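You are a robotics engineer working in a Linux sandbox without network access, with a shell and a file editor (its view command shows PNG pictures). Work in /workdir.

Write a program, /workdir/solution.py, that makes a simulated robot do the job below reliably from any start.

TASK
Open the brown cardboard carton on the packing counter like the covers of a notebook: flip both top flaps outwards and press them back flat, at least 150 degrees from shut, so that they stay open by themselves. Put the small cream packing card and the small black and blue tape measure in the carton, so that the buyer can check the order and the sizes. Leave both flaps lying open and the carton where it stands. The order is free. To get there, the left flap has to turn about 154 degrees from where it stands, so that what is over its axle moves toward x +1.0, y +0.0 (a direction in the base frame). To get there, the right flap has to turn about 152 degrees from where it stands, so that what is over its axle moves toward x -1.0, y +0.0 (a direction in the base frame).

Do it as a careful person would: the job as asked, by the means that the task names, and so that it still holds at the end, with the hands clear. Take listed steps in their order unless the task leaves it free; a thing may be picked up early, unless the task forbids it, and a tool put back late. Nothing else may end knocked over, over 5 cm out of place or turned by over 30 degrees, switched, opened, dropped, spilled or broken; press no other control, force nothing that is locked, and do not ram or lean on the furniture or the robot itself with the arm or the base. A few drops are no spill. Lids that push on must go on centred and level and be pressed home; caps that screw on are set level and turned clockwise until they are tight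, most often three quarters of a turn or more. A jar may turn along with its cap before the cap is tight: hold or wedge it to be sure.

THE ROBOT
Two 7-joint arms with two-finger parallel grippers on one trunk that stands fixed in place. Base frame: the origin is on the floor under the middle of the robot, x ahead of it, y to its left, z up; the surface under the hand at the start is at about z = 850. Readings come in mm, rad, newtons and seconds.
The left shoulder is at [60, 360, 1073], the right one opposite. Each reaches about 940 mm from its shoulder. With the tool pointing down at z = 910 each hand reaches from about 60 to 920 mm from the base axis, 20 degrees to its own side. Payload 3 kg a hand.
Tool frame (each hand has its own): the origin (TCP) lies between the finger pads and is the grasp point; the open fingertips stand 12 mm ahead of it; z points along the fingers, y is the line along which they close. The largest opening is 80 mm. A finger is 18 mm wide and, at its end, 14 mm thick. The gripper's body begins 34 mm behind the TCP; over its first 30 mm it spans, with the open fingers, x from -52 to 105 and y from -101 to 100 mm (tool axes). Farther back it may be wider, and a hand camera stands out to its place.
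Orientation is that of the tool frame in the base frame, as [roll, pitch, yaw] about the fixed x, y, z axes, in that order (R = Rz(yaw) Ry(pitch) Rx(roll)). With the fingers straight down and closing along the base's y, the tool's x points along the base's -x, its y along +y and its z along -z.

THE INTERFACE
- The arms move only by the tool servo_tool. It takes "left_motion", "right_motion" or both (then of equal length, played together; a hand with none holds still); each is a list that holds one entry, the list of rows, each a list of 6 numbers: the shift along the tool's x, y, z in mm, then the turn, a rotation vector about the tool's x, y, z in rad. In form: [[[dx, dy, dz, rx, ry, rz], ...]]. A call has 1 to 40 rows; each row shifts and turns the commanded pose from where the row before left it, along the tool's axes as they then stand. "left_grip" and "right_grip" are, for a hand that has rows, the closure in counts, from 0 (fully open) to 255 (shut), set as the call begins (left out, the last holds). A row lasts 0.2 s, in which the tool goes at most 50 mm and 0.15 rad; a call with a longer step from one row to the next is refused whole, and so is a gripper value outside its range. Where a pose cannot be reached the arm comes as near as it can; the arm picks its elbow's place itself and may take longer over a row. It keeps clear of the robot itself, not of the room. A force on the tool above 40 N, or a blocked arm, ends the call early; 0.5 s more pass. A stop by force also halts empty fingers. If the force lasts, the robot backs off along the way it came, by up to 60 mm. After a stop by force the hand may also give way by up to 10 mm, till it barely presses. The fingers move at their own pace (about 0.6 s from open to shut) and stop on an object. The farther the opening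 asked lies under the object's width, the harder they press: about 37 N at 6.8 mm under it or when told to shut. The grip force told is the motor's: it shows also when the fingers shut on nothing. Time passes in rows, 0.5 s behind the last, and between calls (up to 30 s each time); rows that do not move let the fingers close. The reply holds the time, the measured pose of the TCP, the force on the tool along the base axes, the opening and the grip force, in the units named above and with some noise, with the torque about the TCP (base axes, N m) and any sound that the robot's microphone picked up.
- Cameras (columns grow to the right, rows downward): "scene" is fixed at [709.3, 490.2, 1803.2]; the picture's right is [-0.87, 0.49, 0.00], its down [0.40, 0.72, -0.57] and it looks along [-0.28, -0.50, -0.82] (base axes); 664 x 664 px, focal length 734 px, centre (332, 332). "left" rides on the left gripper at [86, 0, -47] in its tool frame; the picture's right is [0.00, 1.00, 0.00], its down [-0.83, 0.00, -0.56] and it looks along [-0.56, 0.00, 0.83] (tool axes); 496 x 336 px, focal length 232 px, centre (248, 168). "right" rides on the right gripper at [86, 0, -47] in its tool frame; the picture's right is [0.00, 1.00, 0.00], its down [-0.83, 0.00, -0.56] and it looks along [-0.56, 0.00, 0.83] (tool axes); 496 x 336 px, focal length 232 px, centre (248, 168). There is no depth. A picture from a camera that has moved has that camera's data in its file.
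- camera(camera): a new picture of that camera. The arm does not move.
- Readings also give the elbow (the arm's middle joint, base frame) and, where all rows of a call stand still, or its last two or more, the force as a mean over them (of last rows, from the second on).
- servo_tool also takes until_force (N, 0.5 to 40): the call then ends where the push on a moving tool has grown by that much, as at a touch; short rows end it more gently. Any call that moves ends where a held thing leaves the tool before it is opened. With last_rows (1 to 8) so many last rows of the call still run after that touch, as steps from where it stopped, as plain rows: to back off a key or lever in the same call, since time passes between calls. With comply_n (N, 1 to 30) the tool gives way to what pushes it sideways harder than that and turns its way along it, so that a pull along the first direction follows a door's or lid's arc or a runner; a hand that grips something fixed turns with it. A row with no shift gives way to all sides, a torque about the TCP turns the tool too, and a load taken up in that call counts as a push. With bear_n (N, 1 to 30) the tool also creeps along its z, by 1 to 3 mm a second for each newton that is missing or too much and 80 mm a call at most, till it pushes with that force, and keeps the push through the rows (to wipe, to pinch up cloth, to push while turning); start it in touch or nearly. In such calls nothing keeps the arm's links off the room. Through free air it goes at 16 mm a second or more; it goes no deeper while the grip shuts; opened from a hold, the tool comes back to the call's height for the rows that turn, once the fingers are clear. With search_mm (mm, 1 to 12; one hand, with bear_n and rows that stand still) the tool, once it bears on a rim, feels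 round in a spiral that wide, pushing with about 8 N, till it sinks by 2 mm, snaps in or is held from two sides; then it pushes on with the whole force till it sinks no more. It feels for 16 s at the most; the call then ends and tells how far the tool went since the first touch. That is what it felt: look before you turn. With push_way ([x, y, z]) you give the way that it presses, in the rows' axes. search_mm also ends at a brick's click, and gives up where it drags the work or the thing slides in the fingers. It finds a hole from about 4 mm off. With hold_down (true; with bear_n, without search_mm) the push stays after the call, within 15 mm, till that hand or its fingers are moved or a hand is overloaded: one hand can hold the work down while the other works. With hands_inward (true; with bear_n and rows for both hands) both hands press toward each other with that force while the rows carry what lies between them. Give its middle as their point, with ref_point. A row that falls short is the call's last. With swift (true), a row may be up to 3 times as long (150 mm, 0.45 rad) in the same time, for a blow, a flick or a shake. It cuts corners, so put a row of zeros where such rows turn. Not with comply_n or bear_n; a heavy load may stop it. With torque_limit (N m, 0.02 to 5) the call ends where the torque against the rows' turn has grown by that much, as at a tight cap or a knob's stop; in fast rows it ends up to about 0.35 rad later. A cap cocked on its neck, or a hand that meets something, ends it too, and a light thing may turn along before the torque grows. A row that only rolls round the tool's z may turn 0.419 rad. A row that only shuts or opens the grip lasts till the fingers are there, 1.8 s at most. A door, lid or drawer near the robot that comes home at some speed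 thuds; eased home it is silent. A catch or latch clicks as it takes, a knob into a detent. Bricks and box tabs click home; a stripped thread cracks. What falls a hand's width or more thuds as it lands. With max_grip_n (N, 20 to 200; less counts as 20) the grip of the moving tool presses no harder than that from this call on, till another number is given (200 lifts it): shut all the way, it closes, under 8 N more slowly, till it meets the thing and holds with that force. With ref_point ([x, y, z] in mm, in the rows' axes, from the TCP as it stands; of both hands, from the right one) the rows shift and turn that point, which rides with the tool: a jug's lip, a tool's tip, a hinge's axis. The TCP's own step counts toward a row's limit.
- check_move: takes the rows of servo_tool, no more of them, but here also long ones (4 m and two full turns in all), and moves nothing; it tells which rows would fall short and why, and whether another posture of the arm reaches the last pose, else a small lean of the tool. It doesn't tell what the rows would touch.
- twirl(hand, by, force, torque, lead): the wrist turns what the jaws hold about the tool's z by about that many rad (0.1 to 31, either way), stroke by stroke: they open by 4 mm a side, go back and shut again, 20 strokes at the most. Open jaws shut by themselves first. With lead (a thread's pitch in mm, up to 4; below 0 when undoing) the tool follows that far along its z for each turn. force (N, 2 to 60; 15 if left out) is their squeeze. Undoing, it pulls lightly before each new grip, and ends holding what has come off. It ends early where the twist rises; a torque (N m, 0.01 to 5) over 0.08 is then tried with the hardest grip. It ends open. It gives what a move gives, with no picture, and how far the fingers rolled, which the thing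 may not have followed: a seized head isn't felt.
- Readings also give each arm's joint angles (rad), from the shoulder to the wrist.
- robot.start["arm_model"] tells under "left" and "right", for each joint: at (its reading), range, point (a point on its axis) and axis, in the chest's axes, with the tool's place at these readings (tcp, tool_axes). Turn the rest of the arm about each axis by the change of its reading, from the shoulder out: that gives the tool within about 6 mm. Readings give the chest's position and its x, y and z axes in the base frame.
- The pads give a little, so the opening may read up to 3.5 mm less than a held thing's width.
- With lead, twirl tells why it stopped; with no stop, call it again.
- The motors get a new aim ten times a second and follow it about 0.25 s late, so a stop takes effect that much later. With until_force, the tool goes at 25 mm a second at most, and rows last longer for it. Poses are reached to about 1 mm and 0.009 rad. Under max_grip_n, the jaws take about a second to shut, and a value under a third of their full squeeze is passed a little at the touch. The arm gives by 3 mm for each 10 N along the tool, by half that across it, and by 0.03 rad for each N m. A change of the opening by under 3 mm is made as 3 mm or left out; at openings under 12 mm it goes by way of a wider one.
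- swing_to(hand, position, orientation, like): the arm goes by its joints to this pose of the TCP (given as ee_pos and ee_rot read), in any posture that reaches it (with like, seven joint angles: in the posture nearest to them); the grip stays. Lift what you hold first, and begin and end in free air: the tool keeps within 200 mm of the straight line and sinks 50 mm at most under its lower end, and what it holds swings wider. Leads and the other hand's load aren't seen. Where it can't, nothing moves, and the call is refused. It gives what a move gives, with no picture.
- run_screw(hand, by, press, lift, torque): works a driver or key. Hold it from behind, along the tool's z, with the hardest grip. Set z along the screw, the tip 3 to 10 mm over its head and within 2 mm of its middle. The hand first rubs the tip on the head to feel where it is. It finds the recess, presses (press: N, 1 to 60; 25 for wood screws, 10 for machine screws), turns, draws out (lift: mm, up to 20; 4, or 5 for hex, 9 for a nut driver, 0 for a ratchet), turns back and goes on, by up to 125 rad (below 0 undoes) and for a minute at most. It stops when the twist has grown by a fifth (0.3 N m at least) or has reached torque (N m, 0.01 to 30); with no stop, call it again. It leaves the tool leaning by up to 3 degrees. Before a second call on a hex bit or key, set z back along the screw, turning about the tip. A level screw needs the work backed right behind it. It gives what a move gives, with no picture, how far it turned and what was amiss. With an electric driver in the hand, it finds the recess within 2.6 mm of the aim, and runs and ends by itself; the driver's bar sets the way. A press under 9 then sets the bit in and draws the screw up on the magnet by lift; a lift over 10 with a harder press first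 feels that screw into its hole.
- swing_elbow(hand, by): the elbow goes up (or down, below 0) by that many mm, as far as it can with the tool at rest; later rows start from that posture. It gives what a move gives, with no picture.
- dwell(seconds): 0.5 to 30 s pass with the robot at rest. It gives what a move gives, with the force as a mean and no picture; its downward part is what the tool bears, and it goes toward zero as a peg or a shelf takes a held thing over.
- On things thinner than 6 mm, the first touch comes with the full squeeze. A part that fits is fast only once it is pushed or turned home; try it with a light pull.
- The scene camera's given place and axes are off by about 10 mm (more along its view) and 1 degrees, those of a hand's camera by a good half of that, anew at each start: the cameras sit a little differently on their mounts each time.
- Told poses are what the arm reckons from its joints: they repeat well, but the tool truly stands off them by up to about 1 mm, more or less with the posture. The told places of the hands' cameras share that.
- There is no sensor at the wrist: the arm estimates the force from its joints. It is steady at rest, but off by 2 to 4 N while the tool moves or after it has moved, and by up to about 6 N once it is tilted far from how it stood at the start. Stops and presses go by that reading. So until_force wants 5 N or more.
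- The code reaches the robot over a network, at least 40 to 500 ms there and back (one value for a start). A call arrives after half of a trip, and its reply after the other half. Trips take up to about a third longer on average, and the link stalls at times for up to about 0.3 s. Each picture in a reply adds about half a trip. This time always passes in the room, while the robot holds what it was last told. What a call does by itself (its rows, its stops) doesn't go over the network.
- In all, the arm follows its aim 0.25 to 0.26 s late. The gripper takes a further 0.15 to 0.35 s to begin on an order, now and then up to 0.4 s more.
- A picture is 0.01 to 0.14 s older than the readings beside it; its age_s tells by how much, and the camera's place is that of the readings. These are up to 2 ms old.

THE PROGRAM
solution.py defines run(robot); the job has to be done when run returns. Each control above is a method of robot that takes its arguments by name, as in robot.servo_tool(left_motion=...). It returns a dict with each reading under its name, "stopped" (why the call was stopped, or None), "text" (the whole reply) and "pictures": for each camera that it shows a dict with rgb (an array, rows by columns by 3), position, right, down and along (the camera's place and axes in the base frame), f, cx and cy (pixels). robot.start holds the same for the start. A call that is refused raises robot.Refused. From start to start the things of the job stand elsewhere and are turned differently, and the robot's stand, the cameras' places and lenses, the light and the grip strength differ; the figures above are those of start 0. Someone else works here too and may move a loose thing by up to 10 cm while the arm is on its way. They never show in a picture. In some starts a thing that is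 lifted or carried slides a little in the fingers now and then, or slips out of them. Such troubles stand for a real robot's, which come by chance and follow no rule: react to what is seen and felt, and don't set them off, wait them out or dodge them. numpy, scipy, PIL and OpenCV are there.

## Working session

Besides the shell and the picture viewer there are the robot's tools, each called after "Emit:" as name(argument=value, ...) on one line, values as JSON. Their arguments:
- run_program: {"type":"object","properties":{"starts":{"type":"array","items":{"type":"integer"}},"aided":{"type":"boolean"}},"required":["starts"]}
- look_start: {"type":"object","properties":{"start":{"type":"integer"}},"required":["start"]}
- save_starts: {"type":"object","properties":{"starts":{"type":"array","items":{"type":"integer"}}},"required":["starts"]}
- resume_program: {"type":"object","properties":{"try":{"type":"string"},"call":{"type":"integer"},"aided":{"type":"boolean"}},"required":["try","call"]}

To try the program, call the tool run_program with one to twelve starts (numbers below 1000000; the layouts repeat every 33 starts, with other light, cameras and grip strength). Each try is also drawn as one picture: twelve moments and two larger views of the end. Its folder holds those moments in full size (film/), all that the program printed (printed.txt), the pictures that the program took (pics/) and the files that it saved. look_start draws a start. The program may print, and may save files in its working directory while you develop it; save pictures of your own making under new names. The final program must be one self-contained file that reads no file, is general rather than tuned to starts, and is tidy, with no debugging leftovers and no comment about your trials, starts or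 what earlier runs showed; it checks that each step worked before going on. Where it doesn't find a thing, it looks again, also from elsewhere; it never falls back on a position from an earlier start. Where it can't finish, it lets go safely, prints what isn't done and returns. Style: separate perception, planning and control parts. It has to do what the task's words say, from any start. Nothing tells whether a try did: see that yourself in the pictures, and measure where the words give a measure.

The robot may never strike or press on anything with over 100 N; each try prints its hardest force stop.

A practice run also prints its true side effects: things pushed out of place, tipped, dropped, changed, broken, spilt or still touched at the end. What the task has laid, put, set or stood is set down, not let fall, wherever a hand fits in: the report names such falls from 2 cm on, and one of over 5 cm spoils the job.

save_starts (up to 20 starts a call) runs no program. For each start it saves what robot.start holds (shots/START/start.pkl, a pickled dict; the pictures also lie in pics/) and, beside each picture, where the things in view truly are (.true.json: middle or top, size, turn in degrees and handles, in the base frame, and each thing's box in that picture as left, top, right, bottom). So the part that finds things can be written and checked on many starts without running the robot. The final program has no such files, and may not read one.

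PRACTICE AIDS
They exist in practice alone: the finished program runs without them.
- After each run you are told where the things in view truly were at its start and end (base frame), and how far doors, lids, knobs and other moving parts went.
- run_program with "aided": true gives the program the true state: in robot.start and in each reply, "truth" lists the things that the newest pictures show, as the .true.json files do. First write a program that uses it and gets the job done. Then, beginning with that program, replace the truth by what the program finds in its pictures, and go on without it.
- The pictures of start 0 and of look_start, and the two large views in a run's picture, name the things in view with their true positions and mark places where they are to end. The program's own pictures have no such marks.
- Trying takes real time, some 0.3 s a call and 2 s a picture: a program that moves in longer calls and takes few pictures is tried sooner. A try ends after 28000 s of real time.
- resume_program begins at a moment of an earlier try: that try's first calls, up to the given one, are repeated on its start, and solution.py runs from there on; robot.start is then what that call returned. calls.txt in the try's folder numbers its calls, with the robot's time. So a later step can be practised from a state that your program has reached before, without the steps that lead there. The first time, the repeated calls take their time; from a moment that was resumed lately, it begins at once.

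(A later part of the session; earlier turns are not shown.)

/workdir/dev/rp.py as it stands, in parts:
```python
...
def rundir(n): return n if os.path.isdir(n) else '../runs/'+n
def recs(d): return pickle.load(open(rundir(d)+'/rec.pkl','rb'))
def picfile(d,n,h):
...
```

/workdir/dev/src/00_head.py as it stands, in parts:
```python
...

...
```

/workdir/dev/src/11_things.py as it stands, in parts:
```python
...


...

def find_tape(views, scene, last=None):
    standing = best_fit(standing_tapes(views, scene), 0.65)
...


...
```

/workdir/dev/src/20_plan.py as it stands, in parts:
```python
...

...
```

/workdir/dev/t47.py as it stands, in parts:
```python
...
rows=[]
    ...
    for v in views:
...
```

View /workdir/dev/a.png

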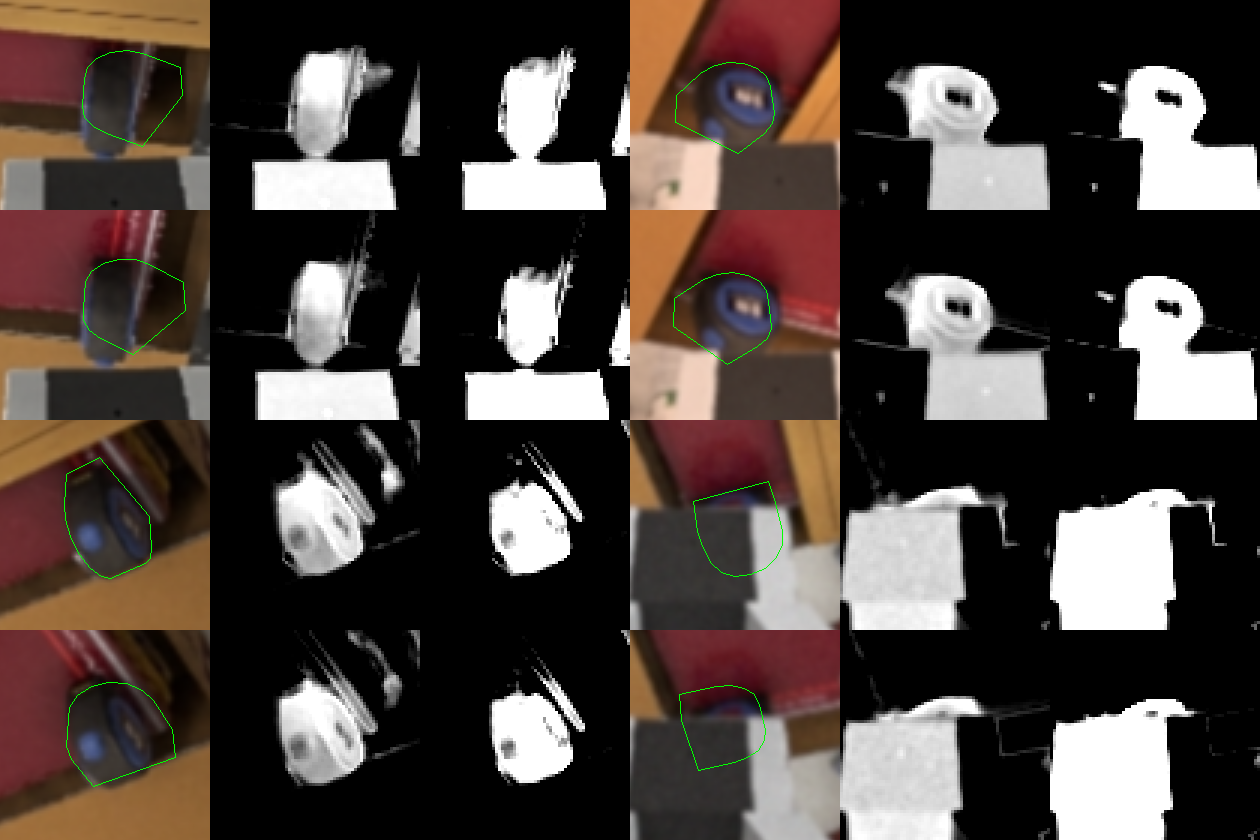

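```bash
cd /workdir; cat > dev/t48.py <<'EOF'
exec(open('/workdir/dev/rp.py').read())
# all recorded looks at a tape that is on the shirts
for d in sorted(glob.glob('../runs/0[45]*')):
    if not os.path.exists(d+'/rec.pkl'): continue
    try: R=recs(d)
    except Exception: continue
    for i,r in enumerate(R):
        t=r['fn']=='find_tape' and T(r['truth'],'tape measure')
        if not t or t['centre'][2]<935 or t['centre'][2]>975: continue
        try: views,(sc,last),r=get(d,i)
        except Exception as e: print(d,i,'?'); continue
        if not last or last.level!=SHIRTS: continue
        up=t['centre'][2]>953
        out=[]
        for f in (black_or_blue,grey_or_blue):
            images=[f(v) for v in views]
            seed=replace(last,x=t['centre'][0],y=t['centre'][1])
            a,s=fit_tape(views,images,last); o='last %s %.2f e%2.0f'%('U' if last.upright else 'L',s,np.linalg.norm((a.middle-t['centre'])[:2]))
            for u in (True,False):
                a,s=fit_tape(views,images,best_outline(views,images,replace(seed,upright=u)))
                o+=' %s %.2f*%.2f=%.2f e%2.0f'%('U' if u else 'L',s,so:=stands_out(views,images,a.hull(),4.0)[0],s*so,np.linalg.norm((a.middle-t['centre'])[:2]))
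            out.append(o)
        print(d[8:].replace('start',''),'%2d'%i,len(views),'U' if up else 'L',' | '.join(out),flush=True)
EOF
python3 dev/t48.py
```

```text
042_16 14 2 U last U 0.81 e 2 U 0.81*0.65=0.53 e 2 L 0.53*0.44=0.23 e24 | last U 0.72 e 2 U 0.72*0.66=0.47 e 2 L 0.43*0.44=0.19 e22
042_16 26 2 U last U 0.82 e 2 U 0.82*0.62=0.51 e 2 L 0.56*0.42=0.23 e24 | last U 0.72 e 2 U 0.73*0.63=0.46 e 2 L 0.46*0.41=0.19 e19
042_18 17 2 U last U 0.88 e 3 U 0.87*0.59=0.51 e 3 L 0.73*0.42=0.30 e12 | last U 0.69 e 2 U 0.69*0.59=0.41 e 2 L 0.63*0.52=0.33 e21
042_18 23 2 U last U 0.88 e 3 U 0.88*0.60=0.53 e 3 L 0.71*0.42=0.30 e11 | last U 0.71 e 2 U 0.71*0.58=0.42 e 2 L 0.60*0.51=0.30 e20
042_18 30 2 U last U 0.88 e 3 U 0.88*0.60=0.53 e 3 L 0.73*0.41=0.30 e14 | last U 0.71 e 2 U 0.73*0.58=0.42 e 2 L 0.58*0.51=0.29 e20
042_18 39 2 U last U 0.92 e 2 U 0.92*0.59=0.55 e 2 L 0.58*0.39=0.23 e13 | last U 0.69 e 1 U 0.69*0.57=0.40 e 1 L 0.62*0.51=0.32 e21
042_18 45 2 U last U 0.92 e 3 U 0.92*0.59=0.55 e 3 L 0.70*0.42=0.30 e 5 | last U 0.67 e 2 U 0.67*0.59=0.39 e 2 L 0.69*0.56=0.39 e21
042_18 51 2 U last U 0.92 e 2 U 0.92*0.58=0.54 e 2 L 0.70*0.40=0.28 e 5 | last U 0.67 e 1 U 0.67*0.61=0.41 e 1 L 0.65*0.51=0.33 e22
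042_18 57 2 U last U 0.90 e 3 U 0.90*0.57=0.52 e 3 L 0.67*0.40=0.26 e 4 | last U 0.67 e 1 U 0.67*0.56=0.37 e 1 L 0.60*0.52=0.31 e21
042_18 60 2 U last U 0.92 e 3 U 0.90*0.59=0.53 e 3 L 0.67*0.41=0.27 e 4 | last U 0.67 e 1 U 0.67*0.56=0.37 e 1 L 0.63*0.53=0.34 e20
042_18 63 2 U last U 0.90 e 3 U 0.90*0.58=0.53 e 3 L 0.65*0.40=0.26 e 5 | last U 0.69 e 2 U 0.69*0.55=0.38 e 1 L 0.63*0.52=0.33 e22
042_20 10 2 U last U 0.75 e 5 U 0.74*0.50=0.37 e 6 L 0.44*0.29=0.13 e 8 | last U 0.63 e 5 U 0.64*0.61=0.40 e 5 L 0.39*0.31=0.12 e13
042_20 14 2 U last U 0.81 e 5 U 0.81*0.54=0.44 e 5 L 0.42*0.29=0.12 e 9 | last U 0.64 e 5 U 0.64*0.62=0.39 e 5 L 0.36*0.29=0.10 e13
042_20 26 2 U last U 0.78 e 5 U 0.79*0.53=0.41 e 5 L 0.46*0.31=0.14 e 8 | last U 0.64 e 5 U 0.64*0.61=0.39 e 5 L 0.36*0.30=0.11 e14
042_21 14 2 U last U 0.77 e 2 U 0.78*0.60=0.47 e 2 L 0.58*0.45=0.26 e21 | last U 0.66 e 3 U 0.67*0.54=0.36 e 4 L 0.45*0.42=0.19 e17
042_21 23 2 U last U 0.83 e 2 U 0.82*0.59=0.48 e 2 L 0.57*0.46=0.26 e20 | last U 0.63 e 2 U 0.64*0.56=0.36 e 3 L 0.44*0.41=0.18 e13
042_21 30 2 U last U 0.78 e 1 U 0.80*0.59=0.47 e 1 L 0.63*0.44=0.28 e22 | last U 0.59 e 2 U 0.62*0.59=0.36 e 1 L 0.52*0.45=0.23 e22
042_22 10 2 U last U 0.66 e 7 U 0.69*0.37=0.25 e 8 L 0.65*0.46=0.30 e 9 | last U 0.69 e13 U 0.69*0.56=0.39 e13 L 0.60*0.57=0.34 e10
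042_22 14 2 U last L 0.71 e 9 U 0.56*0.35=0.20 e 4 L 0.74*0.45=0.33 e 7 | last L 0.63 e17 U 0.66*0.53=0.35 e15 L 0.63*0.57=0.36 e12
042_22 23 2 U last L 0.72 e 6 U 0.49*0.35=0.17 e10 L 0.80*0.47=0.37 e 5 | last L 0.63 e11 U 0.63*0.52=0.32 e13 L 0.64*0.56=0.35 e12
042_22 29 2 U last L 0.73 e 6 U 0.57*0.34=0.19 e 4 L 0.72*0.48=0.34 e 9 | last L 0.72 e11 U 0.69*0.54=0.37 e14 L 0.67*0.58=0.38 e12
042_22 35 2 U last L 0.65 e 9 U 0.65*0.38=0.24 e10 L 0.83*0.45=0.38 e 7 | last L 0.72 e18 U 0.75*0.55=0.41 e15 L 0.70*0.51=0.35 e13
042_22 41 2 U last L 0.75 e 6 U 0.51*0.33=0.17 e 9 L 0.71*0.45=0.32 e 6 | last L 0.70 e12 U 0.74*0.54=0.40 e15 L 0.69*0.55=0.38 e13
042_22 47 2 U last L 0.80 e 7 U 0.69*0.42=0.29 e10 L 0.83*0.44=0.37 e 7 | last L 0.70 e13 U 0.72*0.56=0.40 e16 L 0.77*0.53=0.41 e14
042_22 50 2 U last L 0.73 e 7 U 0.74*0.42=0.31 e10 L 0.83*0.45=0.38 e 6 | last L 0.70 e13 U 0.69*0.55=0.37 e16 L 0.72*0.54=0.39 e14
042_22 53 2 U last L 0.76 e 7 U 0.77*0.43=0.33 e10 L 0.85*0.46=0.39 e 6 | last L 0.70 e14 U 0.75*0.56=0.42 e16 L 0.76*0.53=0.40 e14
042_22 56 2 U last L 0.74 e 7 U 0.69*0.40=0.27 e10 L 0.79*0.44=0.34 e 6 | last L 0.70 e12 U 0.75*0.55=0.41 e15 L 0.69*0.51=0.36 e14
042_24 19 2 U last U 0.80 e 1 U 0.79*0.61=0.48 e 1 L 0.61*0.42=0.26 e19 | last U 0.64 e 1 U 0.65*0.62=0.40 e 1 L 0.43*0.41=0.18 e19
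042_24 31 2 U last U 0.84 e 1 U 0.84*0.60=0.51 e 1 L 0.56*0.42=0.23 e20 | last U 0.62 e 0 U 0.65*0.64=0.42 e 0 L 0.48*0.42=0.20 e19
043_12 15 2 U last U 0.78 e 3 U 0.78*0.63=0.50 e 3 L 0.57*0.40=0.23 e17 | last U 0.58 e 3 U 0.58*0.62=0.36 e 3 L 0.48*0.44=0.21 e18
043_12 19 2 U last U 0.78 e 2 U 0.78*0.61=0.48 e 2 L 0.53*0.42=0.22 e17 | last U 0.60 e 2 U 0.60*0.59=0.35 e 2 L 0.46*0.43=0.20 e20
043_12 37 2 U last U 0.78 e 2 U 0.78*0.62=0.48 e 2 L 0.44*0.33=0.15 e10 | last U 0.60 e 2 U 0.60*0.58=0.35 e 2 L 0.47*0.42=0.20 e19
043_12 41 2 U last U 0.77 e 2 U 0.78*0.61=0.48 e 2 L 0.52*0.38=0.20 e16 | last U 0.59 e 2 U 0.59*0.59=0.35 e 2 L 0.45*0.42=0.19 e19
043_12 45 2 U last U 0.78 e 2 U 0.79*0.61=0.48 e 2 L 0.52*0.40=0.21 e17 | last U 0.61 e 2 U 0.61*0.58=0.36 e 2 L 0.43*0.39=0.17 e18
043_12 52 2 U last U 0.79 e 2 U 0.79*0.63=0.50 e 2 L 0.51*0.41=0.21 e16 | last U 0.68 e 2 U 0.68*0.61=0.41 e 2 L 0.47*0.41=0.19 e18
043_12 56 2 U last U 0.79 e 2 U 0.76*0.61=0.46 e 2 L 0.46*0.34=0.16 e10 | last U 0.57 e 3 U 0.59*0.61=0.36 e 3 L 0.42*0.42=0.17 e 7
043_12 62 2 U last U 0.78 e 2 U 0.78*0.62=0.49 e 2 L 0.44*0.34=0.15 e 9 | last U 0.59 e 2 U 0.58*0.57=0.33 e 2 L 0.46*0.43=0.20 e20
043_12 67 2 U last U 0.74 e 3 U 0.76*0.61=0.47 e 3 L 0.53*0.42=0.22 e17 | last U 0.60 e 3 U 0.60*0.59=0.36 e 3 L 0.40*0.39=0.16 e 8
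043_12 71 2 U last U 0.77 e 3 U 0.77*0.62=0.48 e 3 L 0.53*0.42=0.22 e14 | last U 0.64 e 3 U 0.63*0.57=0.36 e 4 L 0.42*0.39=0.16 e16
043_12 77 2 U last U 0.76 e 2 U 0.80*0.65=0.52 e 3 L 0.51*0.43=0.22 e16 | last U 0.60 e 3 U 0.61*0.60=0.37 e 3 L 0.44*0.40=0.18 e17
043_12 83 2 U last U 0.79 e 3 U 0.79*0.65=0.51 e 3 L 0.46*0.38=0.17 e12 | last U 0.60 e 3 U 0.60*0.60=0.36 e 3 L 0.44*0.43=0.19 e19
043_12 89 2 U last U 0.78 e 3 U 0.77*0.64=0.50 e 3 L 0.50*0.43=0.21 e17 | last U 0.59 e 3 U 0.59*0.57=0.33 e 3 L 0.43*0.40=0.17 e16
043_12 94 2 U last U 0.74 e 3 U 0.74*0.63=0.46 e 3 L 0.50*0.43=0.21 e17 | last U 0.59 e 3 U 0.59*0.57=0.33 e 3 L 0.44*0.41=0.18 e16
043_12 97 2 U last U 0.80 e 3 U 0.79*0.64=0.51 e 3 L 0.43*0.38=0.17 e12 | last U 0.60 e 3 U 0.61*0.58=0.35 e 3 L 0.43*0.41=0.18 e16
043_12 100 2 U last U 0.80 e 3 U 0.80*0.64=0.51 e 3 L 0.54*0.43=0.23 e16 | last U 0.61 e 4 U 0.61*0.58=0.35 e 4 L 0.43*0.42=0.18 e16
043_16 14 2 U last U 0.88 e 1 U 0.89*0.66=0.59 e 1 L 0.48*0.45=0.21 e25 | last U 0.69 e 3 U 0.69*0.63=0.44 e 3 L 0.48*0.45=0.22 e17
043_16 26 2 U last U 0.86 e 2 U 0.86*0.63=0.54 e 2 L 0.53*0.42=0.22 e24 | last U 0.73 e 3 U 0.69*0.64=0.44 e 3 L 0.46*0.45=0.21 e22
043_16 30 2 U last U 0.91 e 2 U 0.91*0.64=0.58 e 2 L 0.57*0.43=0.25 e23 | last U 0.66 e 3 U 0.66*0.64=0.42 e 3 L 0.46*0.45=0.21 e21
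043_16 36 2 U last U 0.84 e 2 U 0.84*0.64=0.54 e 2 L 0.54*0.42=0.23 e23 | last U 0.73 e 3 U 0.73*0.63=0.46 e 3 L 0.49*0.41=0.20 e18
043_16 42 2 U last U 0.86 e 2 U 0.86*0.63=0.54 e 2 L 0.52*0.43=0.22 e24 | last U 0.73 e 3 U 0.73*0.63=0.46 e 3 L 0.50*0.45=0.23 e21
043_16 48 2 U last U 0.89 e 2 U 0.87*0.62=0.54 e 2 L 0.54*0.42=0.23 e23 | last U 0.70 e 3 U 0.70*0.63=0.44 e 3 L 0.45*0.41=0.18 e17
043_16 51 2 U last U 0.89 e 2 U 0.88*0.62=0.55 e 2 L 0.55*0.41=0.23 e22 | last U 0.72 e 3 U 0.72*0.62=0.45 e 3 L 0.41*0.42=0.17 e18
043_16 54 2 U last U 0.89 e 2 U 0.89*0.62=0.55 e 2 L 0.55*0.42=0.23 e22 | last U 0.69 e 3 U 0.70*0.62=0.43 e 3 L 0.50*0.41=0.20 e17
043_16 57 2 U last U 0.88 e 2 U 0.87*0.63=0.54 e 2 L 0.52*0.42=0.22 e22 | last U 0.70 e 3 U 0.72*0.62=0.45 e 3 L 0.47*0.41=0.19 e18
043_16 60 2 U last U 0.88 e 2 U 0.90*0.62=0.56 e 2 L 0.53*0.41=0.22 e22 | last U 0.70 e 3 U 0.70*0.62=0.43 e 3 L 0.47*0.43=0.21 e18
043_22 11 2 U last U 0.62 e 8 U 0.63*0.38=0.24 e 7 L 0.71*0.44=0.31 e 6 | last U 0.72 e15 U 0.72*0.54=0.39 e15 L 0.62*0.55=0.34 e13
043_22 15 2 U last L 0.76 e 6 U 0.67*0.42=0.28 e 9 L 0.78*0.46=0.36 e 6 | last L 0.71 e 9 U 0.56*0.46=0.25 e 6 L 0.74*0.58=0.43 e11
043_22 20 2 U last L 0.75 e 7 U 0.48*0.38=0.18 e10 L 0.75*0.45=0.34 e 6 | last L 0.76 e10 U 0.69*0.54=0.38 e14 L 0.63*0.57=0.36 e11
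043_22 32 2 U last L 0.82 e 6 U 0.60*0.40=0.24 e12 L 0.80*0.47=0.37 e 6 | last L 0.73 e13 U 0.71*0.54=0.38 e15 L 0.73*0.53=0.38 e13
043_22 36 2 U last L 0.80 e 6 U 0.62*0.40=0.25 e10 L 0.80*0.47=0.37 e 6 | last L 0.67 e13 U 0.71*0.54=0.38 e15 L 0.71*0.54=0.38 e13
043_22 42 2 U last L 0.73 e 6 U 0.55*0.38=0.21 e10 L 0.82*0.47=0.38 e 6 | last L 0.75 e12 U 0.74*0.55=0.41 e15 L 0.66*0.54=0.35 e13
043_22 48 2 U last L 0.80 e 6 U 0.69*0.42=0.29 e 9 L 0.78*0.44=0.35 e 6 | last L 0.70 e13 U 0.72*0.56=0.40 e16 L 0.70*0.51=0.36 e13
043_22 54 2 U last L 0.71 e 7 U 0.55*0.41=0.23 e10 L 0.76*0.46=0.35 e 6 | last L 0.62 e10 U 0.60*0.47=0.28 e 5 L 0.67*0.54=0.37 e14
043_22 60 2 U last L 0.80 e 6 U 0.70*0.39=0.27 e11 L 0.78*0.47=0.37 e 6 | last L 0.64 e12 U 0.74*0.54=0.40 e14 L 0.71*0.52=0.37 e14
043_22 63 2 U last L 0.76 e 6 U 0.69*0.41=0.29 e12 L 0.80*0.47=0.37 e 6 | last L 0.70 e12 U 0.74*0.54=0.40 e15 L 0.75*0.53=0.39 e14
043_22 66 2 U last L 0.77 e 6 U 0.72*0.39=0.28 e11 L 0.80*0.48=0.38 e 6 | last L 0.70 e13 U 0.74*0.55=0.40 e15 L 0.72*0.53=0.39 e15
043_25 15 2 U last U 0.77 e 2 U 0.76*0.60=0.45 e 2 L 0.52*0.42=0.22 e15 | last U 0.59 e 2 U 0.59*0.59=0.35 e 2 L 0.52*0.43=0.23 e14
043_25 33 2 U last U 0.76 e 2 U 0.77*0.58=0.44 e 2 L 0.60*0.42=0.25 e20 | last U 0.68 e 2 U 0.64*0.59=0.37 e 4 L 0.52*0.45=0.24 e14
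043_25 37 2 U last U 0.77 e 2 U 0.75*0.57=0.43 e 3 L 0.59*0.43=0.25 e20 | last U 0.61 e 4 U 0.65*0.58=0.37 e 4 L 0.48*0.43=0.21 e 4
043_25 44 2 U last U 0.80 e 3 U 0.80*0.57=0.46 e 3 L 0.54*0.42=0.22 e17 | last U 0.68 e 4 U 0.68*0.59=0.40 e 4 L 0.54*0.45=0.24 e17
043_25 50 2 U last U 0.79 e 2 U 0.78*0.57=0.45 e 3 L 0.54*0.40=0.22 e17 | last U 0.71 e 3 U 0.64*0.57=0.36 e 4 L 0.52*0.44=0.23 e15
043_25 55 2 U last U 0.80 e 3 U 0.82*0.59=0.48 e 3 L 0.52*0.38=0.19 e 3 | last U 0.62 e 3 U 0.62*0.64=0.40 e 3 L 0.55*0.42=0.23 e 4
043_25 61 2 U last U 0.80 e 3 U 0.80*0.59=0.47 e 3 L 0.53*0.43=0.23 e17 | last U 0.68 e 3 U 0.68*0.63=0.43 e 3 L 0.51*0.42=0.21 e 4
043_25 67 2 U last U 0.83 e 2 U 0.83*0.61=0.51 e 3 L 0.51*0.42=0.22 e17 | last U 0.63 e 3 U 0.63*0.64=0.40 e 3 L 0.54*0.42=0.23 e 5
043_25 71 2 U last U 0.83 e 2 U 0.82*0.60=0.49 e 2 L 0.49*0.42=0.21 e17 | last U 0.61 e 3 U 0.61*0.63=0.39 e 3 L 0.52*0.42=0.22 e 5
043_25 77 2 U last U 0.83 e 3 U 0.84*0.61=0.52 e 3 L 0.52*0.38=0.20 e 4 | last U 0.64 e 3 U 0.64*0.65=0.41 e 3 L 0.55*0.42=0.23 e 5
043_25 83 2 U last U 0.84 e 2 U 0.84*0.63=0.53 e 2 L 0.53*0.43=0.23 e16 | last U 0.69 e 3 U 0.69*0.67=0.47 e 3 L 0.52*0.40=0.21 e 3
043_25 89 2 U last U 0.84 e 3 U 0.84*0.60=0.50 e 3 L 0.52*0.42=0.22 e17 | last U 0.67 e 3 U 0.67*0.63=0.42 e 3 L 0.49*0.44=0.21 e18
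043_25 92 2 U last U 0.84 e 3 U 0.84*0.61=0.51 e 3 L 0.53*0.42=0.22 e17 | last U 0.63 e 3 U 0.66*0.63=0.42 e 3 L 0.49*0.43=0.21 e18
045_12 10 2 U last U 0.74 e 3 U 0.74*0.64=0.47 e 3 L 0.47*0.42=0.20 e17 | last U 0.61 e 3 U 0.61*0.59=0.36 e 3 L 0.43*0.40=0.17 e16
045_12 14 2 U last U 0.79 e 2 U 0.78*0.60=0.47 e 2 L 0.48*0.41=0.20 e17 | last U 0.63 e 2 U 0.58*0.58=0.34 e 3 L 0.44*0.40=0.18 e17
045_12 35 2 U last U 0.78 e 2 U 0.79*0.62=0.49 e 2 L 0.51*0.42=0.21 e16 | last U 0.59 e 3 U 0.67*0.56=0.38 e 2 L 0.46*0.41=0.19 e16
045_26 14 2 U last U 0.84 e 3 U 0.85*0.59=0.50 e 3 L 0.59*0.44=0.26 e25 | last U 0.66 e 3 U 0.57*0.61=0.35 e 3 L 0.47*0.45=0.21 e18
045_26 19 2 U last U 0.89 e 3 U 0.88*0.61=0.54 e 3 L 0.57*0.44=0.25 e25 | last U 0.62 e 2 U 0.69*0.57=0.39 e 4 L 0.49*0.45=0.22 e19
045_26 32 2 U last U 0.85 e 3 U 0.84*0.59=0.50 e 3 L 0.59*0.42=0.25 e25 | last U 0.60 e 4 U 0.70*0.61=0.43 e 4 L 0.49*0.44=0.22 e20
045_27 18 2 U last U 0.88 e 2 U 0.87*0.64=0.55 e 2 L 0.55*0.36=0.20 e 9 | last U 0.60 e 1 U 0.63*0.58=0.36 e 3 L 0.41*0.39=0.16 e14
045_27 30 2 U last U 0.87 e 1 U 0.88*0.63=0.55 e 1 L 0.55*0.36=0.19 e 8 | last U 0.64 e 2 U 0.70*0.62=0.43 e 1 L 0.44*0.37=0.16 e17
045_28 10 2 U last U 0.83 e 0 U 0.83*0.61=0.50 e 0 L 0.55*0.43=0.24 e14 | last U 0.72 e 3 U 0.72*0.65=0.47 e 3 L 0.56*0.41=0.23 e11
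045_28 14 2 U last U 0.85 e 1 U 0.85*0.63=0.54 e 1 L 0.60*0.44=0.26 e20 | last U 0.80 e 0 U 0.80*0.66=0.53 e 0 L 0.45*0.42=0.19 e19
045_28 26 2 U last U 0.86 e 1 U 0.85*0.65=0.55 e 1 L 0.54*0.44=0.24 e18 | last U 0.80 e 1 U 0.81*0.71=0.57 e 1 L 0.44*0.40=0.18 e16
046_10 19 2 U last U 0.90 e 2 U 0.90*0.63=0.57 e 3 L 0.70*0.45=0.31 e13 | last U 0.75 e 2 U 0.75*0.61=0.46 e 2 L 0.67*0.49=0.33 e 8
046_10 24 2 U last U 0.88 e 3 U 0.88*0.62=0.55 e 3 L 0.67*0.45=0.30 e14 | last U 0.73 e 3 U 0.73*0.61=0.44 e 3 L 0.58*0.46=0.27 e18
046_10 29 2 U last U 0.89 e 3 U 0.87*0.60=0.52 e 3 L 0.59*0.43=0.25 e16 | last U 0.74 e 3 U 0.74*0.60=0.44 e 3 L 0.54*0.47=0.25 e19
046_10 34 2 U last U 1.00 e 3 U 1.00*0.64=0.64 e 3 L 0.69*0.44=0.31 e14 | last U 0.73 e 3 U 0.73*0.65=0.48 e 3 L 0.62*0.49=0.31 e19
046_10 39 2 U last U 0.90 e 3 U 0.90*0.61=0.55 e 3 L 0.72*0.44=0.32 e15 | last U 0.73 e 3 U 0.73*0.62=0.46 e 3 L 0.63*0.47=0.30 e18
046_10 43 2 U last U 0.98 e 3 U 0.98*0.63=0.62 e 3 L 0.65*0.44=0.28 e16 | last U 0.77 e 3 U 0.77*0.65=0.50 e 3 L 0.58*0.49=0.29 e18
046_10 47 2 U last U 0.94 e 3 U 0.94*0.63=0.59 e 3 L 0.62*0.41=0.26 e13 | last U 0.73 e 3 U 0.73*0.63=0.46 e 3 L 0.60*0.48=0.29 e18
046_10 51 2 U last U 0.94 e 3 U 0.92*0.63=0.58 e 3 L 0.65*0.44=0.28 e15 | last U 0.71 e 3 U 0.71*0.64=0.45 e 3 L 0.60*0.47=0.28 e18
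046_10 55 2 U last U 0.96 e 3 U 0.96*0.63=0.60 e 3 L 0.61*0.43=0.26 e17 | last U 0.75 e 3 U 0.75*0.63=0.47 e 3 L 0.60*0.48=0.29 e18
046_10 59 2 U last U 0.90 e 3 U 0.92*0.62=0.57 e 3 L 0.67*0.45=0.30 e15 | last U 0.73 e 3 U 0.73*0.62=0.45 e 3 L 0.75*0.47=0.35 e11
046_10 64 2 U last U 0.87 e 3 U 0.87*0.61=0.53 e 3 L 0.59*0.41=0.24 e12 | last U 0.75 e 2 U 0.75*0.61=0.46 e 2 L 0.56*0.46=0.26 e18
046_10 69 2 U last U 0.98 e 3 U 0.98*0.64=0.63 e 3 L 0.63*0.44=0.28 e17 | last U 0.75 e 3 U 0.75*0.64=0.48 e 3 L 0.61*0.48=0.29 e18
046_10 74 2 U last U 0.98 e 3 U 0.98*0.62=0.61 e 3 L 0.65*0.44=0.28 e15 | last U 0.75 e 3 U 0.77*0.62=0.48 e 3 L 0.59*0.48=0.28 e19
046_10 78 2 U last U 0.98 e 3 U 0.98*0.62=0.61 e 3 L 0.66*0.42=0.28 e15 | last U 0.75 e 3 U 0.75*0.61=0.46 e 3 L 0.59*0.47=0.28 e18
046_10 82 2 U last U 0.94 e 3 U 0.94*0.62=0.59 e 3 L 0.65*0.45=0.29 e16 | last U 0.75 e 3 U 0.75*0.61=0.46 e 3 L 0.62*0.49=0.31 e19
046_10 86 2 U last U 0.94 e 3 U 0.94*0.62=0.58 e 3 L 0.66*0.40=0.27 e12 | last U 0.75 e 3 U 0.75*0.63=0.47 e 3 L 0.59*0.48=0.28 e19
046_10 90 2 U last U 0.94 e 3 U 0.94*0.63=0.60 e 3 L 0.65*0.44=0.29 e15 | last U 0.75 e 2 U 0.75*0.64=0.48 e 2 L 0.62*0.49=0.30 e18
046_13 24 2 U last U 0.82 e 1 U 0.82*0.63=0.52 e 1 L 0.60*0.45=0.27 e18 | last U 0.70 e 1 U 0.69*0.61=0.42 e 1 L 0.52*0.48=0.25 e19
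046_13 37 2 U last U 0.86 e 1 U 0.86*0.66=0.56 e 1 L 0.59*0.46=0.27 e19 | last U 0.77 e 1 U 0.67*0.65=0.44 e 3 L 0.52*0.49=0.25 e22
046_13 45 2 U last U 0.87 e 1 U 0.86*0.64=0.55 e 1 L 0.57*0.45=0.26 e19 | last U 0.70 e 1 U 0.78*0.65=0.51 e 2 L 0.52*0.45=0.23 e13
046_13 53 2 U last U 0.86 e 1 U 0.88*0.65=0.57 e 1 L 0.62*0.46=0.28 e20 | last U 0.80 e 2 U 0.71*0.65=0.46 e 1 L 0.55*0.47=0.26 e19
046_13 59 2 U last U 0.84 e 1 U 0.84*0.64=0.53 e 1 L 0.58*0.47=0.27 e22 | last U 0.75 e 2 U 0.74*0.64=0.47 e 2 L 0.52*0.48=0.25 e20
046_22 20 2 U last U 0.67 e 8 U 0.62*0.40=0.24 e 9 L 0.73*0.47=0.34 e 7 | last U 0.69 e14 U 0.60*0.49=0.30 e 6 L 0.64*0.54=0.35 e13
046_22 25 2 U last L 0.77 e10 U 0.58*0.36=0.21 e 8 L 0.77*0.50=0.38 e10 | last L 0.63 e11 U 0.56*0.47=0.26 e 5 L 0.67*0.57=0.38 e12
046_22 39 2 U last L 0.75 e10 U 0.48*0.36=0.17 e 8 L 0.76*0.45=0.34 e 7 | last L 0.60 e17 U 0.60*0.51=0.30 e 4 L 0.64*0.54=0.34 e14
046_24 19 2 U last U 0.87 e 2 U 0.88*0.62=0.54 e 2 L 0.58*0.46=0.27 e18 | last U 0.76 e 5 U 0.78*0.60=0.46 e 6 L 0.65*0.54=0.35 e11
046_24 24 2 U last U 0.87 e 3 U 0.87*0.57=0.50 e 3 L 0.67*0.47=0.32 e18 | last U 0.70 e 2 U 0.70*0.58=0.40 e 2 L 0.69*0.54=0.37 e10
046_24 38 2 U last U 0.87 e 2 U 0.87*0.57=0.50 e 2 L 0.73*0.46=0.34 e17 | last U 0.77 e 4 U 0.77*0.59=0.45 e 4 L 0.73*0.49=0.36 e 7
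046_27 19 2 U last U 0.81 e 2 U 0.81*0.54=0.44 e 2 L 0.73*0.48=0.35 e10 | last U 0.75 e 3 U 0.75*0.63=0.47 e 3 L 0.65*0.49=0.32 e16
046_27 24 2 U last U 0.85 e 2 U 0.85*0.53=0.44 e 2 L 0.71*0.47=0.34 e 5 | last U 0.69 e 2 U 0.69*0.60=0.42 e 2 L 0.63*0.57=0.36 e 9
046_27 38 2 U last U 0.81 e 2 U 0.81*0.51=0.41 e 2 L 0.67*0.49=0.33 e 6 | last U 0.63 e 2 U 0.63*0.59=0.37 e 2 L 0.69*0.57=0.40 e 9
046_7 19 2 U last U 0.80 e 4 U 0.80*0.53=0.42 e 4 L 0.58*0.44=0.26 e15 | last U 0.66 e 8 U 0.65*0.45=0.29 e 7 L 0.53*0.43=0.23 e19
046_7 24 2 U last U 0.76 e 5 U 0.76*0.49=0.37 e 5 L 0.56*0.41=0.23 e15 | last U 0.61 e 8 U 0.63*0.45=0.28 e 7 L 0.51*0.43=0.22 e18
046_7 38 2 U last U 0.76 e 2 U 0.76*0.49=0.37 e 2 L 0.59*0.44=0.26 e15 | last U 0.51 e 8 U 0.52*0.43=0.22 e 8 L 0.57*0.46=0.26 e12
047_10 37 2 L last L 0.80 e 6 U 0.55*0.39=0.21 e13 L 0.80*0.62=0.50 e 6 | last L 0.53 e 5 U 0.44*0.31=0.14 e 6 L 0.54*0.57=0.31 e 5
047_10 54 2 L last L 0.79 e 7 U 0.50*0.39=0.19 e13 L 0.79*0.62=0.49 e 7 | last L 0.54 e 6 U 0.42*0.33=0.14 e 5 L 0.57*0.59=0.34 e 6
047_13 24 2 U last U 0.90 e 1 U 0.91*0.66=0.60 e 1 L 0.62*0.46=0.28 e18 | last U 0.76 e 1 U 0.71*0.68=0.48 e 2 L 0.44*0.45=0.20 e20
047_13 38 2 U last U 0.88 e 1 U 0.88*0.65=0.57 e 1 L 0.59*0.45=0.27 e18 | last U 0.81 e 1 U 0.81*0.65=0.52 e 1 L 0.56*0.47=0.26 e20
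047_19 17 2 U last U 0.78 e 0 U 0.80*0.58=0.46 e 0 L 0.51*0.40=0.20 e16 | last U 0.69 e 2 U 0.62*0.56=0.35 e 2 L 0.46*0.41=0.19 e17
047_19 31 2 U last U 0.74 e 1 U 0.73*0.58=0.43 e 1 L 0.51*0.38=0.20 e13 | last U 0.57 e 1 U 0.58*0.57=0.33 e 1 L 0.45*0.41=0.19 e 9
048_1 11 1 U last U 0.98 e 1 U 0.98*0.58=0.57 e 1 L 0.76*0.48=0.36 e17 | last U 0.98 e 1 U 0.98*0.76=0.75 e 1 L 0.74*0.56=0.41 e15
048_1 13 2 U last U 0.87 e 2 U 0.87*0.50=0.44 e 2 L 0.52*0.35=0.18 e 8 | last U 0.69 e 4 U 0.69*0.54=0.37 e 4 L 0.52*0.45=0.23 e18
048_1 18 2 U last U 0.94 e 1 U 0.94*0.55=0.52 e 0 L 0.58*0.35=0.20 e13 | last U 0.73 e 2 U 0.73*0.54=0.39 e 2 L 0.63*0.42=0.26 e15
048_12 20 1 U last U 0.95 e 2 U 1.00*0.66=0.66 e 2 L 0.58*0.41=0.24 e 8 | last U 0.93 e 2 U 0.91*0.78=0.71 e 2 L 0.53*0.47=0.25 e 7
048_12 22 2 U last U 0.74 e 3 U 0.73*0.64=0.47 e 3 L 0.52*0.39=0.20 e16 | last U 0.55 e 3 U 0.55*0.57=0.32 e 3 L 0.44*0.41=0.18 e17
048_12 27 2 U last U 0.77 e 3 U 0.77*0.61=0.47 e 3 L 0.48*0.40=0.19 e19 | last U 0.59 e 3 U 0.60*0.57=0.34 e 3 L 0.45*0.41=0.19 e16
049_1 11 1 U last U 0.98 e 1 U 0.98*0.63=0.62 e 1 L 0.78*0.50=0.39 e17 | last U 0.98 e 1 U 0.98*0.78=0.77 e 1 L 0.44*0.49=0.21 e 2
049_1 13 2 U last U 0.87 e 0 U 0.87*0.53=0.46 e 0 L 0.58*0.35=0.20 e13 | last U 0.69 e 2 U 0.67*0.53=0.36 e 2 L 0.61*0.39=0.24 e16
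049_1 18 2 U last U 0.85 e 0 U 0.88*0.52=0.46 e 0 L 0.67*0.36=0.24 e18 | last U 0.71 e 2 U 0.71*0.53=0.37 e 2 L 0.60*0.42=0.25 e21
049_1 21 1 U last U 0.98 e 0 U 0.98*0.59=0.58 e 1 L 0.76*0.45=0.35 e17 | last U 0.98 e 1 U 0.98*0.75=0.73 e 1 L 0.75*0.53=0.39 e17
049_1 22 1 U last U 1.00 e 1 U 1.00*0.51=0.51 e 1 L 0.67*0.36=0.24 e17 | last U 1.00 e 1 U 1.00*0.53=0.53 e 1 L 0.66*0.36=0.24 e18
049_12 17 1 U last U 1.00 e 1 U 1.00*0.68=0.68 e 1 L 0.71*0.40=0.29 e 6 | last U 0.93 e 1 U 0.81*0.69=0.56 e 1 L 0.55*0.50=0.27 e 8
049_12 19 2 U last U 0.77 e 3 U 0.77*0.65=0.51 e 3 L 0.49*0.42=0.21 e18 | last U 0.57 e 3 U 0.57*0.62=0.35 e 3 L 0.46*0.41=0.19 e18
049_12 24 2 U last U 0.75 e 2 U 0.75*0.60=0.45 e 2 L 0.55*0.40=0.22 e15 | last U 0.58 e 3 U 0.59*0.58=0.34 e 3 L 0.45*0.40=0.18 e18
049_12 27 1 U last U 1.00 e 1 U 1.00*0.69=0.69 e 1 L 0.55*0.34=0.19 e 3 | last U 0.98 e 2 U 0.98*0.85=0.84 e 2 L 0.47*0.47=0.22 e 3
049_12 28 1 U last U 1.00 e 1 U 1.00*0.61=0.61 e 1 L 1.00*0.61=0.61 e19 | last U 1.00 e 2 U 0.70*0.49=0.34 e25 L 1.00*0.63=0.63 e19
049_12 30 2 U last U 0.76 e 3 U 0.77*0.61=0.47 e 3 L 0.54*0.43=0.23 e17 | last U 0.59 e 3 U 0.56*0.58=0.32 e 3 L 0.44*0.41=0.18 e18
049_12 33 1 U last U 0.91 e 2 U 0.91*0.58=0.53 e 2 L 0.49*0.32=0.16 e 6 | last U 0.89 e 2 U 0.91*0.75=0.68 e 2 L 0.51*0.42=0.21 e 2
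049_12 34 1 U last U 1.00 e 2 U 0.46*0.37=0.17 e45 L 0.67*0.25=0.16 e19 | last U 0.95 e 2 U 0.44*0.29=0.13 e47 L 0.71*0.25=0.18 e21
049_15 11 1 U last U 0.84 e 1 U 0.84*0.53=0.44 e 1 L 0.46*0.28=0.13 e12 | last U 0.73 e 1 U 0.84*0.75=0.63 e 0 L 0.46*0.42=0.19 e 9
049_15 13 2 U last U 0.90 e 1 U 0.92*0.59=0.54 e 1 L 0.83*0.49=0.41 e14 | last U 0.79 e 2 U 0.79*0.64=0.50 e 2 L 0.77*0.60=0.46 e13
049_15 18 2 U last U 0.94 e 2 U 0.94*0.59=0.55 e 2 L 0.81*0.48=0.39 e12 | last U 0.85 e 3 U 0.85*0.64=0.54 e 3 L 0.83*0.60=0.50 e12
049_15 21 1 U last U 0.95 e 0 U 0.95*0.62=0.59 e 0 L 0.58*0.42=0.24 e18 | last U 0.93 e 1 U 0.93*0.78=0.72 e 1 L 0.56*0.50=0.28 e19
049_15 22 1 U last U 1.00 e 1 U 1.00*0.48=0.48 e 1 L 0.83*0.48=0.40 e17 | last U 1.00 e 0 U 1.00*0.52=0.52 e 0 L 0.59*0.21=0.12 e23
049_17 11 1 U last U 1.00 e 1 U 1.00*0.65=0.65 e 1 L 0.98*0.65=0.64 e18 | last U 0.98 e 1 U 1.00*0.81=0.81 e 1 L 1.00*0.83=0.83 e19
049_17 13 2 U last U 0.77 e 1 U 0.78*0.64=0.50 e 1 L 0.57*0.45=0.26 e18 | last U 0.72 e 1 U 0.72*0.64=0.46 e 1 L 0.48*0.47=0.23 e18
049_17 18 2 U last U 0.79 e 2 U 0.79*0.63=0.50 e 2 L 0.60*0.47=0.28 e16 | last U 0.74 e 2 U 0.69*0.65=0.45 e 2 L 0.54*0.50=0.27 e16
049_17 21 1 U last U 0.96 e 2 U 0.96*0.43=0.42 e 2 L 0.62*0.34=0.21 e15 | last U 0.96 e 2 U 0.96*0.58=0.56 e 2 L 0.60*0.46=0.28 e15
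049_17 22 1 U last U 1.00 e 3 U 1.00*0.61=0.61 e 3 L 1.00*0.61=0.61 e21 | last U 1.00 e 3 U 1.00*0.64=0.64 e 3 L 1.00*0.67=0.67 e21
049_17 24 2 U last U 0.82 e 1 U 0.81*0.62=0.50 e 2 L 0.59*0.46=0.27 e17 | last U 0.65 e 2 U 0.71*0.65=0.46 e 1 L 0.49*0.47=0.23 e17
049_17 27 1 U last U 0.93 e 3 U 0.88*0.44=0.39 e 2 L 0.51*0.23=0.12 e 5 | last U 0.84 e 2 U 0.86*0.66=0.57 e 2 L 0.51*0.31=0.16 e 4
049_17 28 1 U last U 1.00 e 3 U 1.00*0.47=0.47 e 2 L 1.00*0.50=0.50 e21 | last U 0.95 e 3 U 0.95*0.55=0.53 e 3 L 0.95*0.57=0.54 e20
049_29 11 1 U last U 0.77 e 2 U 0.68*0.45=0.30 e 1 L 0.52*0.35=0.18 e22 | last U 0.71 e 2 U 0.57*0.61=0.35 e 1 L 0.42*0.35=0.15 e25
049_29 13 2 U last L 0.40 e462 U 0.87*0.61=0.53 e 1 L 0.58*0.41=0.24 e16 | last L 0.38 e462 U 0.72*0.66=0.47 e 2 L 0.49*0.44=0.22 e 4
049_29 18 2 U last U 0.79 e 1 U 0.79*0.61=0.48 e 1 L 0.58*0.44=0.25 e16 | last U 0.69 e 2 U 0.67*0.62=0.42 e 2 L 0.53*0.42=0.22 e 3
049_29 21 1 U last U 0.86 e 2 U 0.86*0.48=0.41 e 2 L 0.67*0.44=0.30 e 7 | last U 0.96 e 2 U 0.96*0.76=0.73 e 2 L 0.55*0.41=0.23 e 4
049_29 22 1 U last U 0.92 e 1 U 0.92*0.48=0.44 e 1 L 0.55*0.38=0.21 e19 | last U 0.88 e 1 U 0.59*0.34=0.20 e45 L 0.61*0.34=0.20 e18
049_31 18 1 L last L 0.98 e 2 U 0.51*0.38=0.19 e19 L 0.98*0.70=0.69 e 2 | last L 0.63 e 4 U 0.36*0.20=0.07 e10 L 0.78*0.53=0.42 e 4
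049_31 20 2 L last L 0.91 e 5 U 0.83*0.56=0.46 e14 L 0.91*0.64=0.58 e 5 | last L 0.55 e10 U 0.59*0.38=0.22 e 7 L 0.61*0.54=0.33 e 2
049_31 25 2 L last L 0.83 e 6 U 0.79*0.57=0.45 e12 L 0.85*0.65=0.55 e 6 | last L 0.58 e12 U 0.60*0.42=0.25 e 6 L 0.55*0.45=0.25 e 1
049_31 40 2 L last L 0.85 e 6 U 0.81*0.56=0.45 e12 L 0.87*0.65=0.56 e 5 | last L 0.62 e 9 U 0.61*0.42=0.26 e13 L 0.73*0.49=0.36 e13
049_31 49 2 L last L 0.86 e 6 U 0.83*0.56=0.47 e13 L 0.85*0.64=0.54 e 5 | last L 0.63 e10 U 0.62*0.46=0.29 e14 L 0.54*0.51=0.27 e 2
049_31 61 2 L last L 0.84 e 8 U 0.76*0.55=0.42 e13 L 0.84*0.62=0.53 e 8 | last L 0.64 e12 U 0.51*0.40=0.21 e 5 L 0.67*0.49=0.33 e14
049_31 70 2 L last L 0.87 e 5 U 0.81*0.56=0.46 e13 L 0.83*0.64=0.53 e 5 | last L 0.62 e 7 U 0.51*0.39=0.20 e 5 L 0.56*0.53=0.30 e 2
049_31 82 2 L last L 0.82 e 6 U 0.80*0.57=0.46 e12 L 0.85*0.64=0.55 e 6 | last L 0.61 e 8 U 0.62*0.45=0.28 e 4 L 0.68*0.49=0.33 e12
049_31 94 2 L last L 0.92 e 6 U 0.78*0.57=0.44 e13 L 0.89*0.65=0.57 e 5 | last L 0.65 e 7 U 0.50*0.37=0.19 e 6 L 0.53*0.46=0.24 e 1
049_31 106 2 L last L 0.92 e 5 U 0.81*0.56=0.46 e13 L 0.85*0.65=0.55 e 5 | last L 0.67 e 9 U 0.59*0.44=0.26 e 3 L 0.52*0.50=0.26 e 1
049_31 115 2 L last L 0.90 e 8 U 0.79*0.59=0.47 e12 L 0.85*0.66=0.56 e 6 | last L 0.61 e 8 U 0.62*0.45=0.28 e 5 L 0.63*0.54=0.34 e 0
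049_6 11 1 U last U 0.65 e 2 U 0.65*0.49=0.32 e 2 L 0.45*0.26=0.12 e23 | last U 0.64 e 2 U 0.63*0.71=0.44 e 1 L 0.47*0.42=0.20 e21
049_6 13 2 U last U 0.60 e 3 U 0.63*0.44=0.28 e 3 L 0.53*0.29=0.15 e11 | last U 0.48 e 6 U 0.50*0.47=0.23 e 6 L 0.38*0.28=0.11 e14
049_6 18 2 U last U 0.67 e 4 U 0.67*0.47=0.31 e 4 L 0.41*0.27=0.11 e11 | last U 0.57 e 7 U 0.54*0.52=0.28 e 8 L 0.34*0.25=0.08 e15
049_6 21 1 U last U 0.98 e 2 U 0.98*0.58=0.57 e 2 L 0.67*0.37=0.25 e 3 | last U 1.00 e 2 U 1.00*0.80=0.80 e 2 L 0.69*0.48=0.33 e 3
049_6 22 1 U last U 0.93 e 2 U 0.93*0.49=0.46 e 2 L 0.43*0.22=0.09 e10 | last U 0.86 e 2 U 0.86*0.63=0.54 e 2 L 0.44*0.27=0.12 e10
051_12 11 1 U last U 0.89 e 2 U 0.89*0.57=0.51 e 2 L 0.80*0.56=0.45 e16 | last U 0.89 e 3 U 0.85*0.73=0.62 e 3 L 0.87*0.75=0.65 e17
051_12 13 2 U last U 0.76 e 3 U 0.76*0.55=0.42 e 3 L 0.47*0.36=0.17 e20 | last U 0.64 e 6 U 0.69*0.62=0.43 e 6 L 0.38*0.35=0.13 e19
051_12 18 2 U last U 0.71 e 1 U 0.71*0.49=0.35 e 1 L 0.42*0.33=0.14 e18 | last U 0.58 e 5 U 0.58*0.55=0.32 e 5 L 0.35*0.31=0.11 e12
051_12 21 1 U last U 1.00 e 1 U 1.00*0.55=0.55 e 1 L 0.79*0.39=0.31 e19 | last U 0.98 e 0 U 0.98*0.82=0.80 e 0 L 0.46*0.39=0.18 e16
051_12 22 1 U last U 1.00 e 1 U 1.00*0.56=0.56 e 1 L 1.00*0.58=0.58 e18 | last U 1.00 e 1 U 1.00*0.69=0.69 e 1 L 1.00*0.68=0.68 e19
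051_17 11 1 U last U 1.00 e 1 U 1.00*0.65=0.65 e 1 L 0.98*0.65=0.63 e18 | last U 0.98 e 0 U 0.98*0.80=0.78 e 0 L 0.96*0.82=0.79 e18
051_17 13 2 U last U 0.84 e 1 U 0.83*0.64=0.53 e 1 L 0.58*0.45=0.26 e18 | last U 0.74 e 1 U 0.74*0.67=0.50 e 1 L 0.50*0.46=0.23 e18
051_17 18 2 U last U 0.76 e 2 U 0.76*0.62=0.47 e 2 L 0.60*0.47=0.28 e15 | last U 0.70 e 2 U 0.71*0.65=0.46 e 2 L 0.49*0.49=0.24 e15
051_17 21 1 U last U 0.95 e 1 U 0.95*0.44=0.42 e 1 L 0.55*0.32=0.18 e16 | last U 0.93 e 2 U 0.93*0.59=0.55 e 2 L 0.57*0.43=0.24 e16
051_17 22 1 U last U 1.00 e 3 U 1.00*0.60=0.60 e 3 L 1.00*0.61=0.61 e21 | last U 1.00 e 3 U 1.00*0.65=0.65 e 3 L 1.00*0.67=0.67 e21
051_31 11 1 U last U 0.93 e 2 U 0.95*0.66=0.63 e 2 L 0.58*0.49=0.28 e16 | last U 0.62 e 1 U 0.84*0.56=0.47 e 5 L 0.75*0.56=0.42 e45
051_31 13 2 U last U 0.75 e 3 U 0.75*0.59=0.44 e 3 L 0.73*0.54=0.39 e19 | last U 0.64 e 4 U 0.59*0.45=0.26 e16 L 0.67*0.56=0.37 e17
051_31 18 2 U last U 0.80 e 3 U 0.80*0.63=0.50 e 3 L 0.62*0.55=0.34 e10 | last U 0.66 e 4 U 0.63*0.48=0.30 e 4 L 0.74*0.58=0.43 e15
051_31 21 1 U last U 0.91 e 1 U 0.91*0.57=0.52 e 1 L 0.56*0.37=0.21 e19 | last U 0.86 e 1 U 0.89*0.71=0.63 e 1 L 0.55*0.42=0.23 e 2
051_31 22 1 U last U 1.00 e 1 U 1.00*0.65=0.65 e 1 L 0.66*0.46=0.30 e18 | last U 1.00 e 1 U 1.00*0.71=0.71 e 1 L 0.64*0.45=0.29 e18
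051_4 11 1 U last U 0.82 e 0 U 0.85*0.63=0.54 e 0 L 0.42*0.33=0.14 e27 | last U 0.69 e 2 U 0.69*0.67=0.47 e 3 L 0.44*0.43=0.19 e26
051_4 13 2 U last U 0.88 e 2 U 0.88*0.58=0.52 e 2 L 0.69*0.40=0.27 e11 | last U 0.75 e 2 U 0.73*0.62=0.46 e 2 L 0.56*0.51=0.29 e21
051_4 18 2 U last U 0.87 e 3 U 0.87*0.57=0.49 e 3 L 0.64*0.42=0.27 e18 | last U 0.69 e 2 U 0.69*0.57=0.39 e 2 L 0.56*0.48=0.27 e21
051_4 21 1 U last U 1.00 e 1 U 1.00*0.53=0.53 e 1 L 0.71*0.47=0.33 e17 | last U 0.96 e 2 U 0.96*0.74=0.71 e 2 L 0.59*0.47=0.28 e 6
051_4 22 1 U last U 1.00 e 3 U 1.00*0.65=0.65 e 3 L 0.95*0.61=0.59 e17 | last U 0.80 e 4 U 0.60*0.44=0.26 e50 L 0.80*0.40=0.32 e18
051_6 11 1 U last U 0.62 e 3 U 0.62*0.46=0.29 e 3 L 0.45*0.29=0.13 e23 | last U 0.65 e 3 U 0.65*0.58=0.38 e 3 L 0.47*0.41=0.19 e21
051_6 13 2 U last U 0.63 e 4 U 0.64*0.44=0.28 e 4 L 0.50*0.27=0.14 e11 | last U 0.50 e 6 U 0.54*0.48=0.26 e 6 L 0.38*0.27=0.10 e13
051_6 18 2 U last U 0.68 e 4 U 0.70*0.46=0.32 e 4 L 0.47*0.27=0.13 e11 | last U 0.54 e 7 U 0.55*0.49=0.27 e 7 L 0.35*0.25=0.09 e14
051_6 21 1 U last U 0.95 e 2 U 0.95*0.61=0.58 e 2 L 0.72*0.41=0.29 e 7 | last U 1.00 e 2 U 1.00*0.80=0.80 e 2 L 0.62*0.50=0.31 e 4
051_6 22 1 U last U 0.80 e 2 U 0.80*0.53=0.43 e 2 L 0.49*0.29=0.14 e16 | last U 0.82 e 3 U 0.86*0.58=0.50 e 3 L 0.48*0.34=0.16 e15
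055_110 11 1 U last U 0.89 e 3 U 0.89*0.58=0.52 e 3 L 0.84*0.57=0.48 e17 | last U 0.95 e 2 U 0.95*0.81=0.77 e 2 L 0.89*0.78=0.70 e17
055_110 13 2 U last U 0.75 e 4 U 0.75*0.47=0.35 e 4 L 0.87*0.60=0.53 e13 | last U 0.37 e 7 U 0.67*0.53=0.36 e14 L 0.61*0.46=0.28 e12
055_110 18 2 U last L 0.82 e14 U 0.76*0.51=0.39 e 5 L 0.79*0.53=0.42 e13 | last L 0.53 e10 U 0.61*0.46=0.28 e14 L 0.67*0.14=0.09 e 7
055_110 34 2 U last L 0.85 e15 U 0.82*0.49=0.40 e 7 L 0.83*0.54=0.45 e14 | last L 0.63 e15 U 0.66*0.50=0.33 e15 L 0.71*0.37=0.26 e11
055_121 18 1 U last U 1.00 e 2 U 1.00*0.63=0.63 e 2 L 0.93*0.58=0.54 e17 | last U 0.95 e 3 U 0.86*0.72=0.62 e 3 L 0.96*0.73=0.70 e18
055_121 20 2 U last U 0.75 e 4 U 0.88*0.47=0.41 e 3 L 0.85*0.46=0.39 e 7 | last U 0.65 e 5 U 0.44*0.36=0.16 e 3 L 0.63*0.54=0.34 e14
055_121 25 2 U last U 0.72 e 8 U 0.73*0.41=0.30 e 7 L 0.78*0.45=0.35 e 7 | last U 0.58 e15 U 0.64*0.47=0.30 e15 L 0.65*0.55=0.35 e15
055_121 38 2 U last L 0.73 e 7 U 0.70*0.43=0.30 e 8 L 0.73*0.46=0.33 e 8 | last L 0.69 e12 U 0.67*0.50=0.33 e15 L 0.65*0.56=0.36 e15
```

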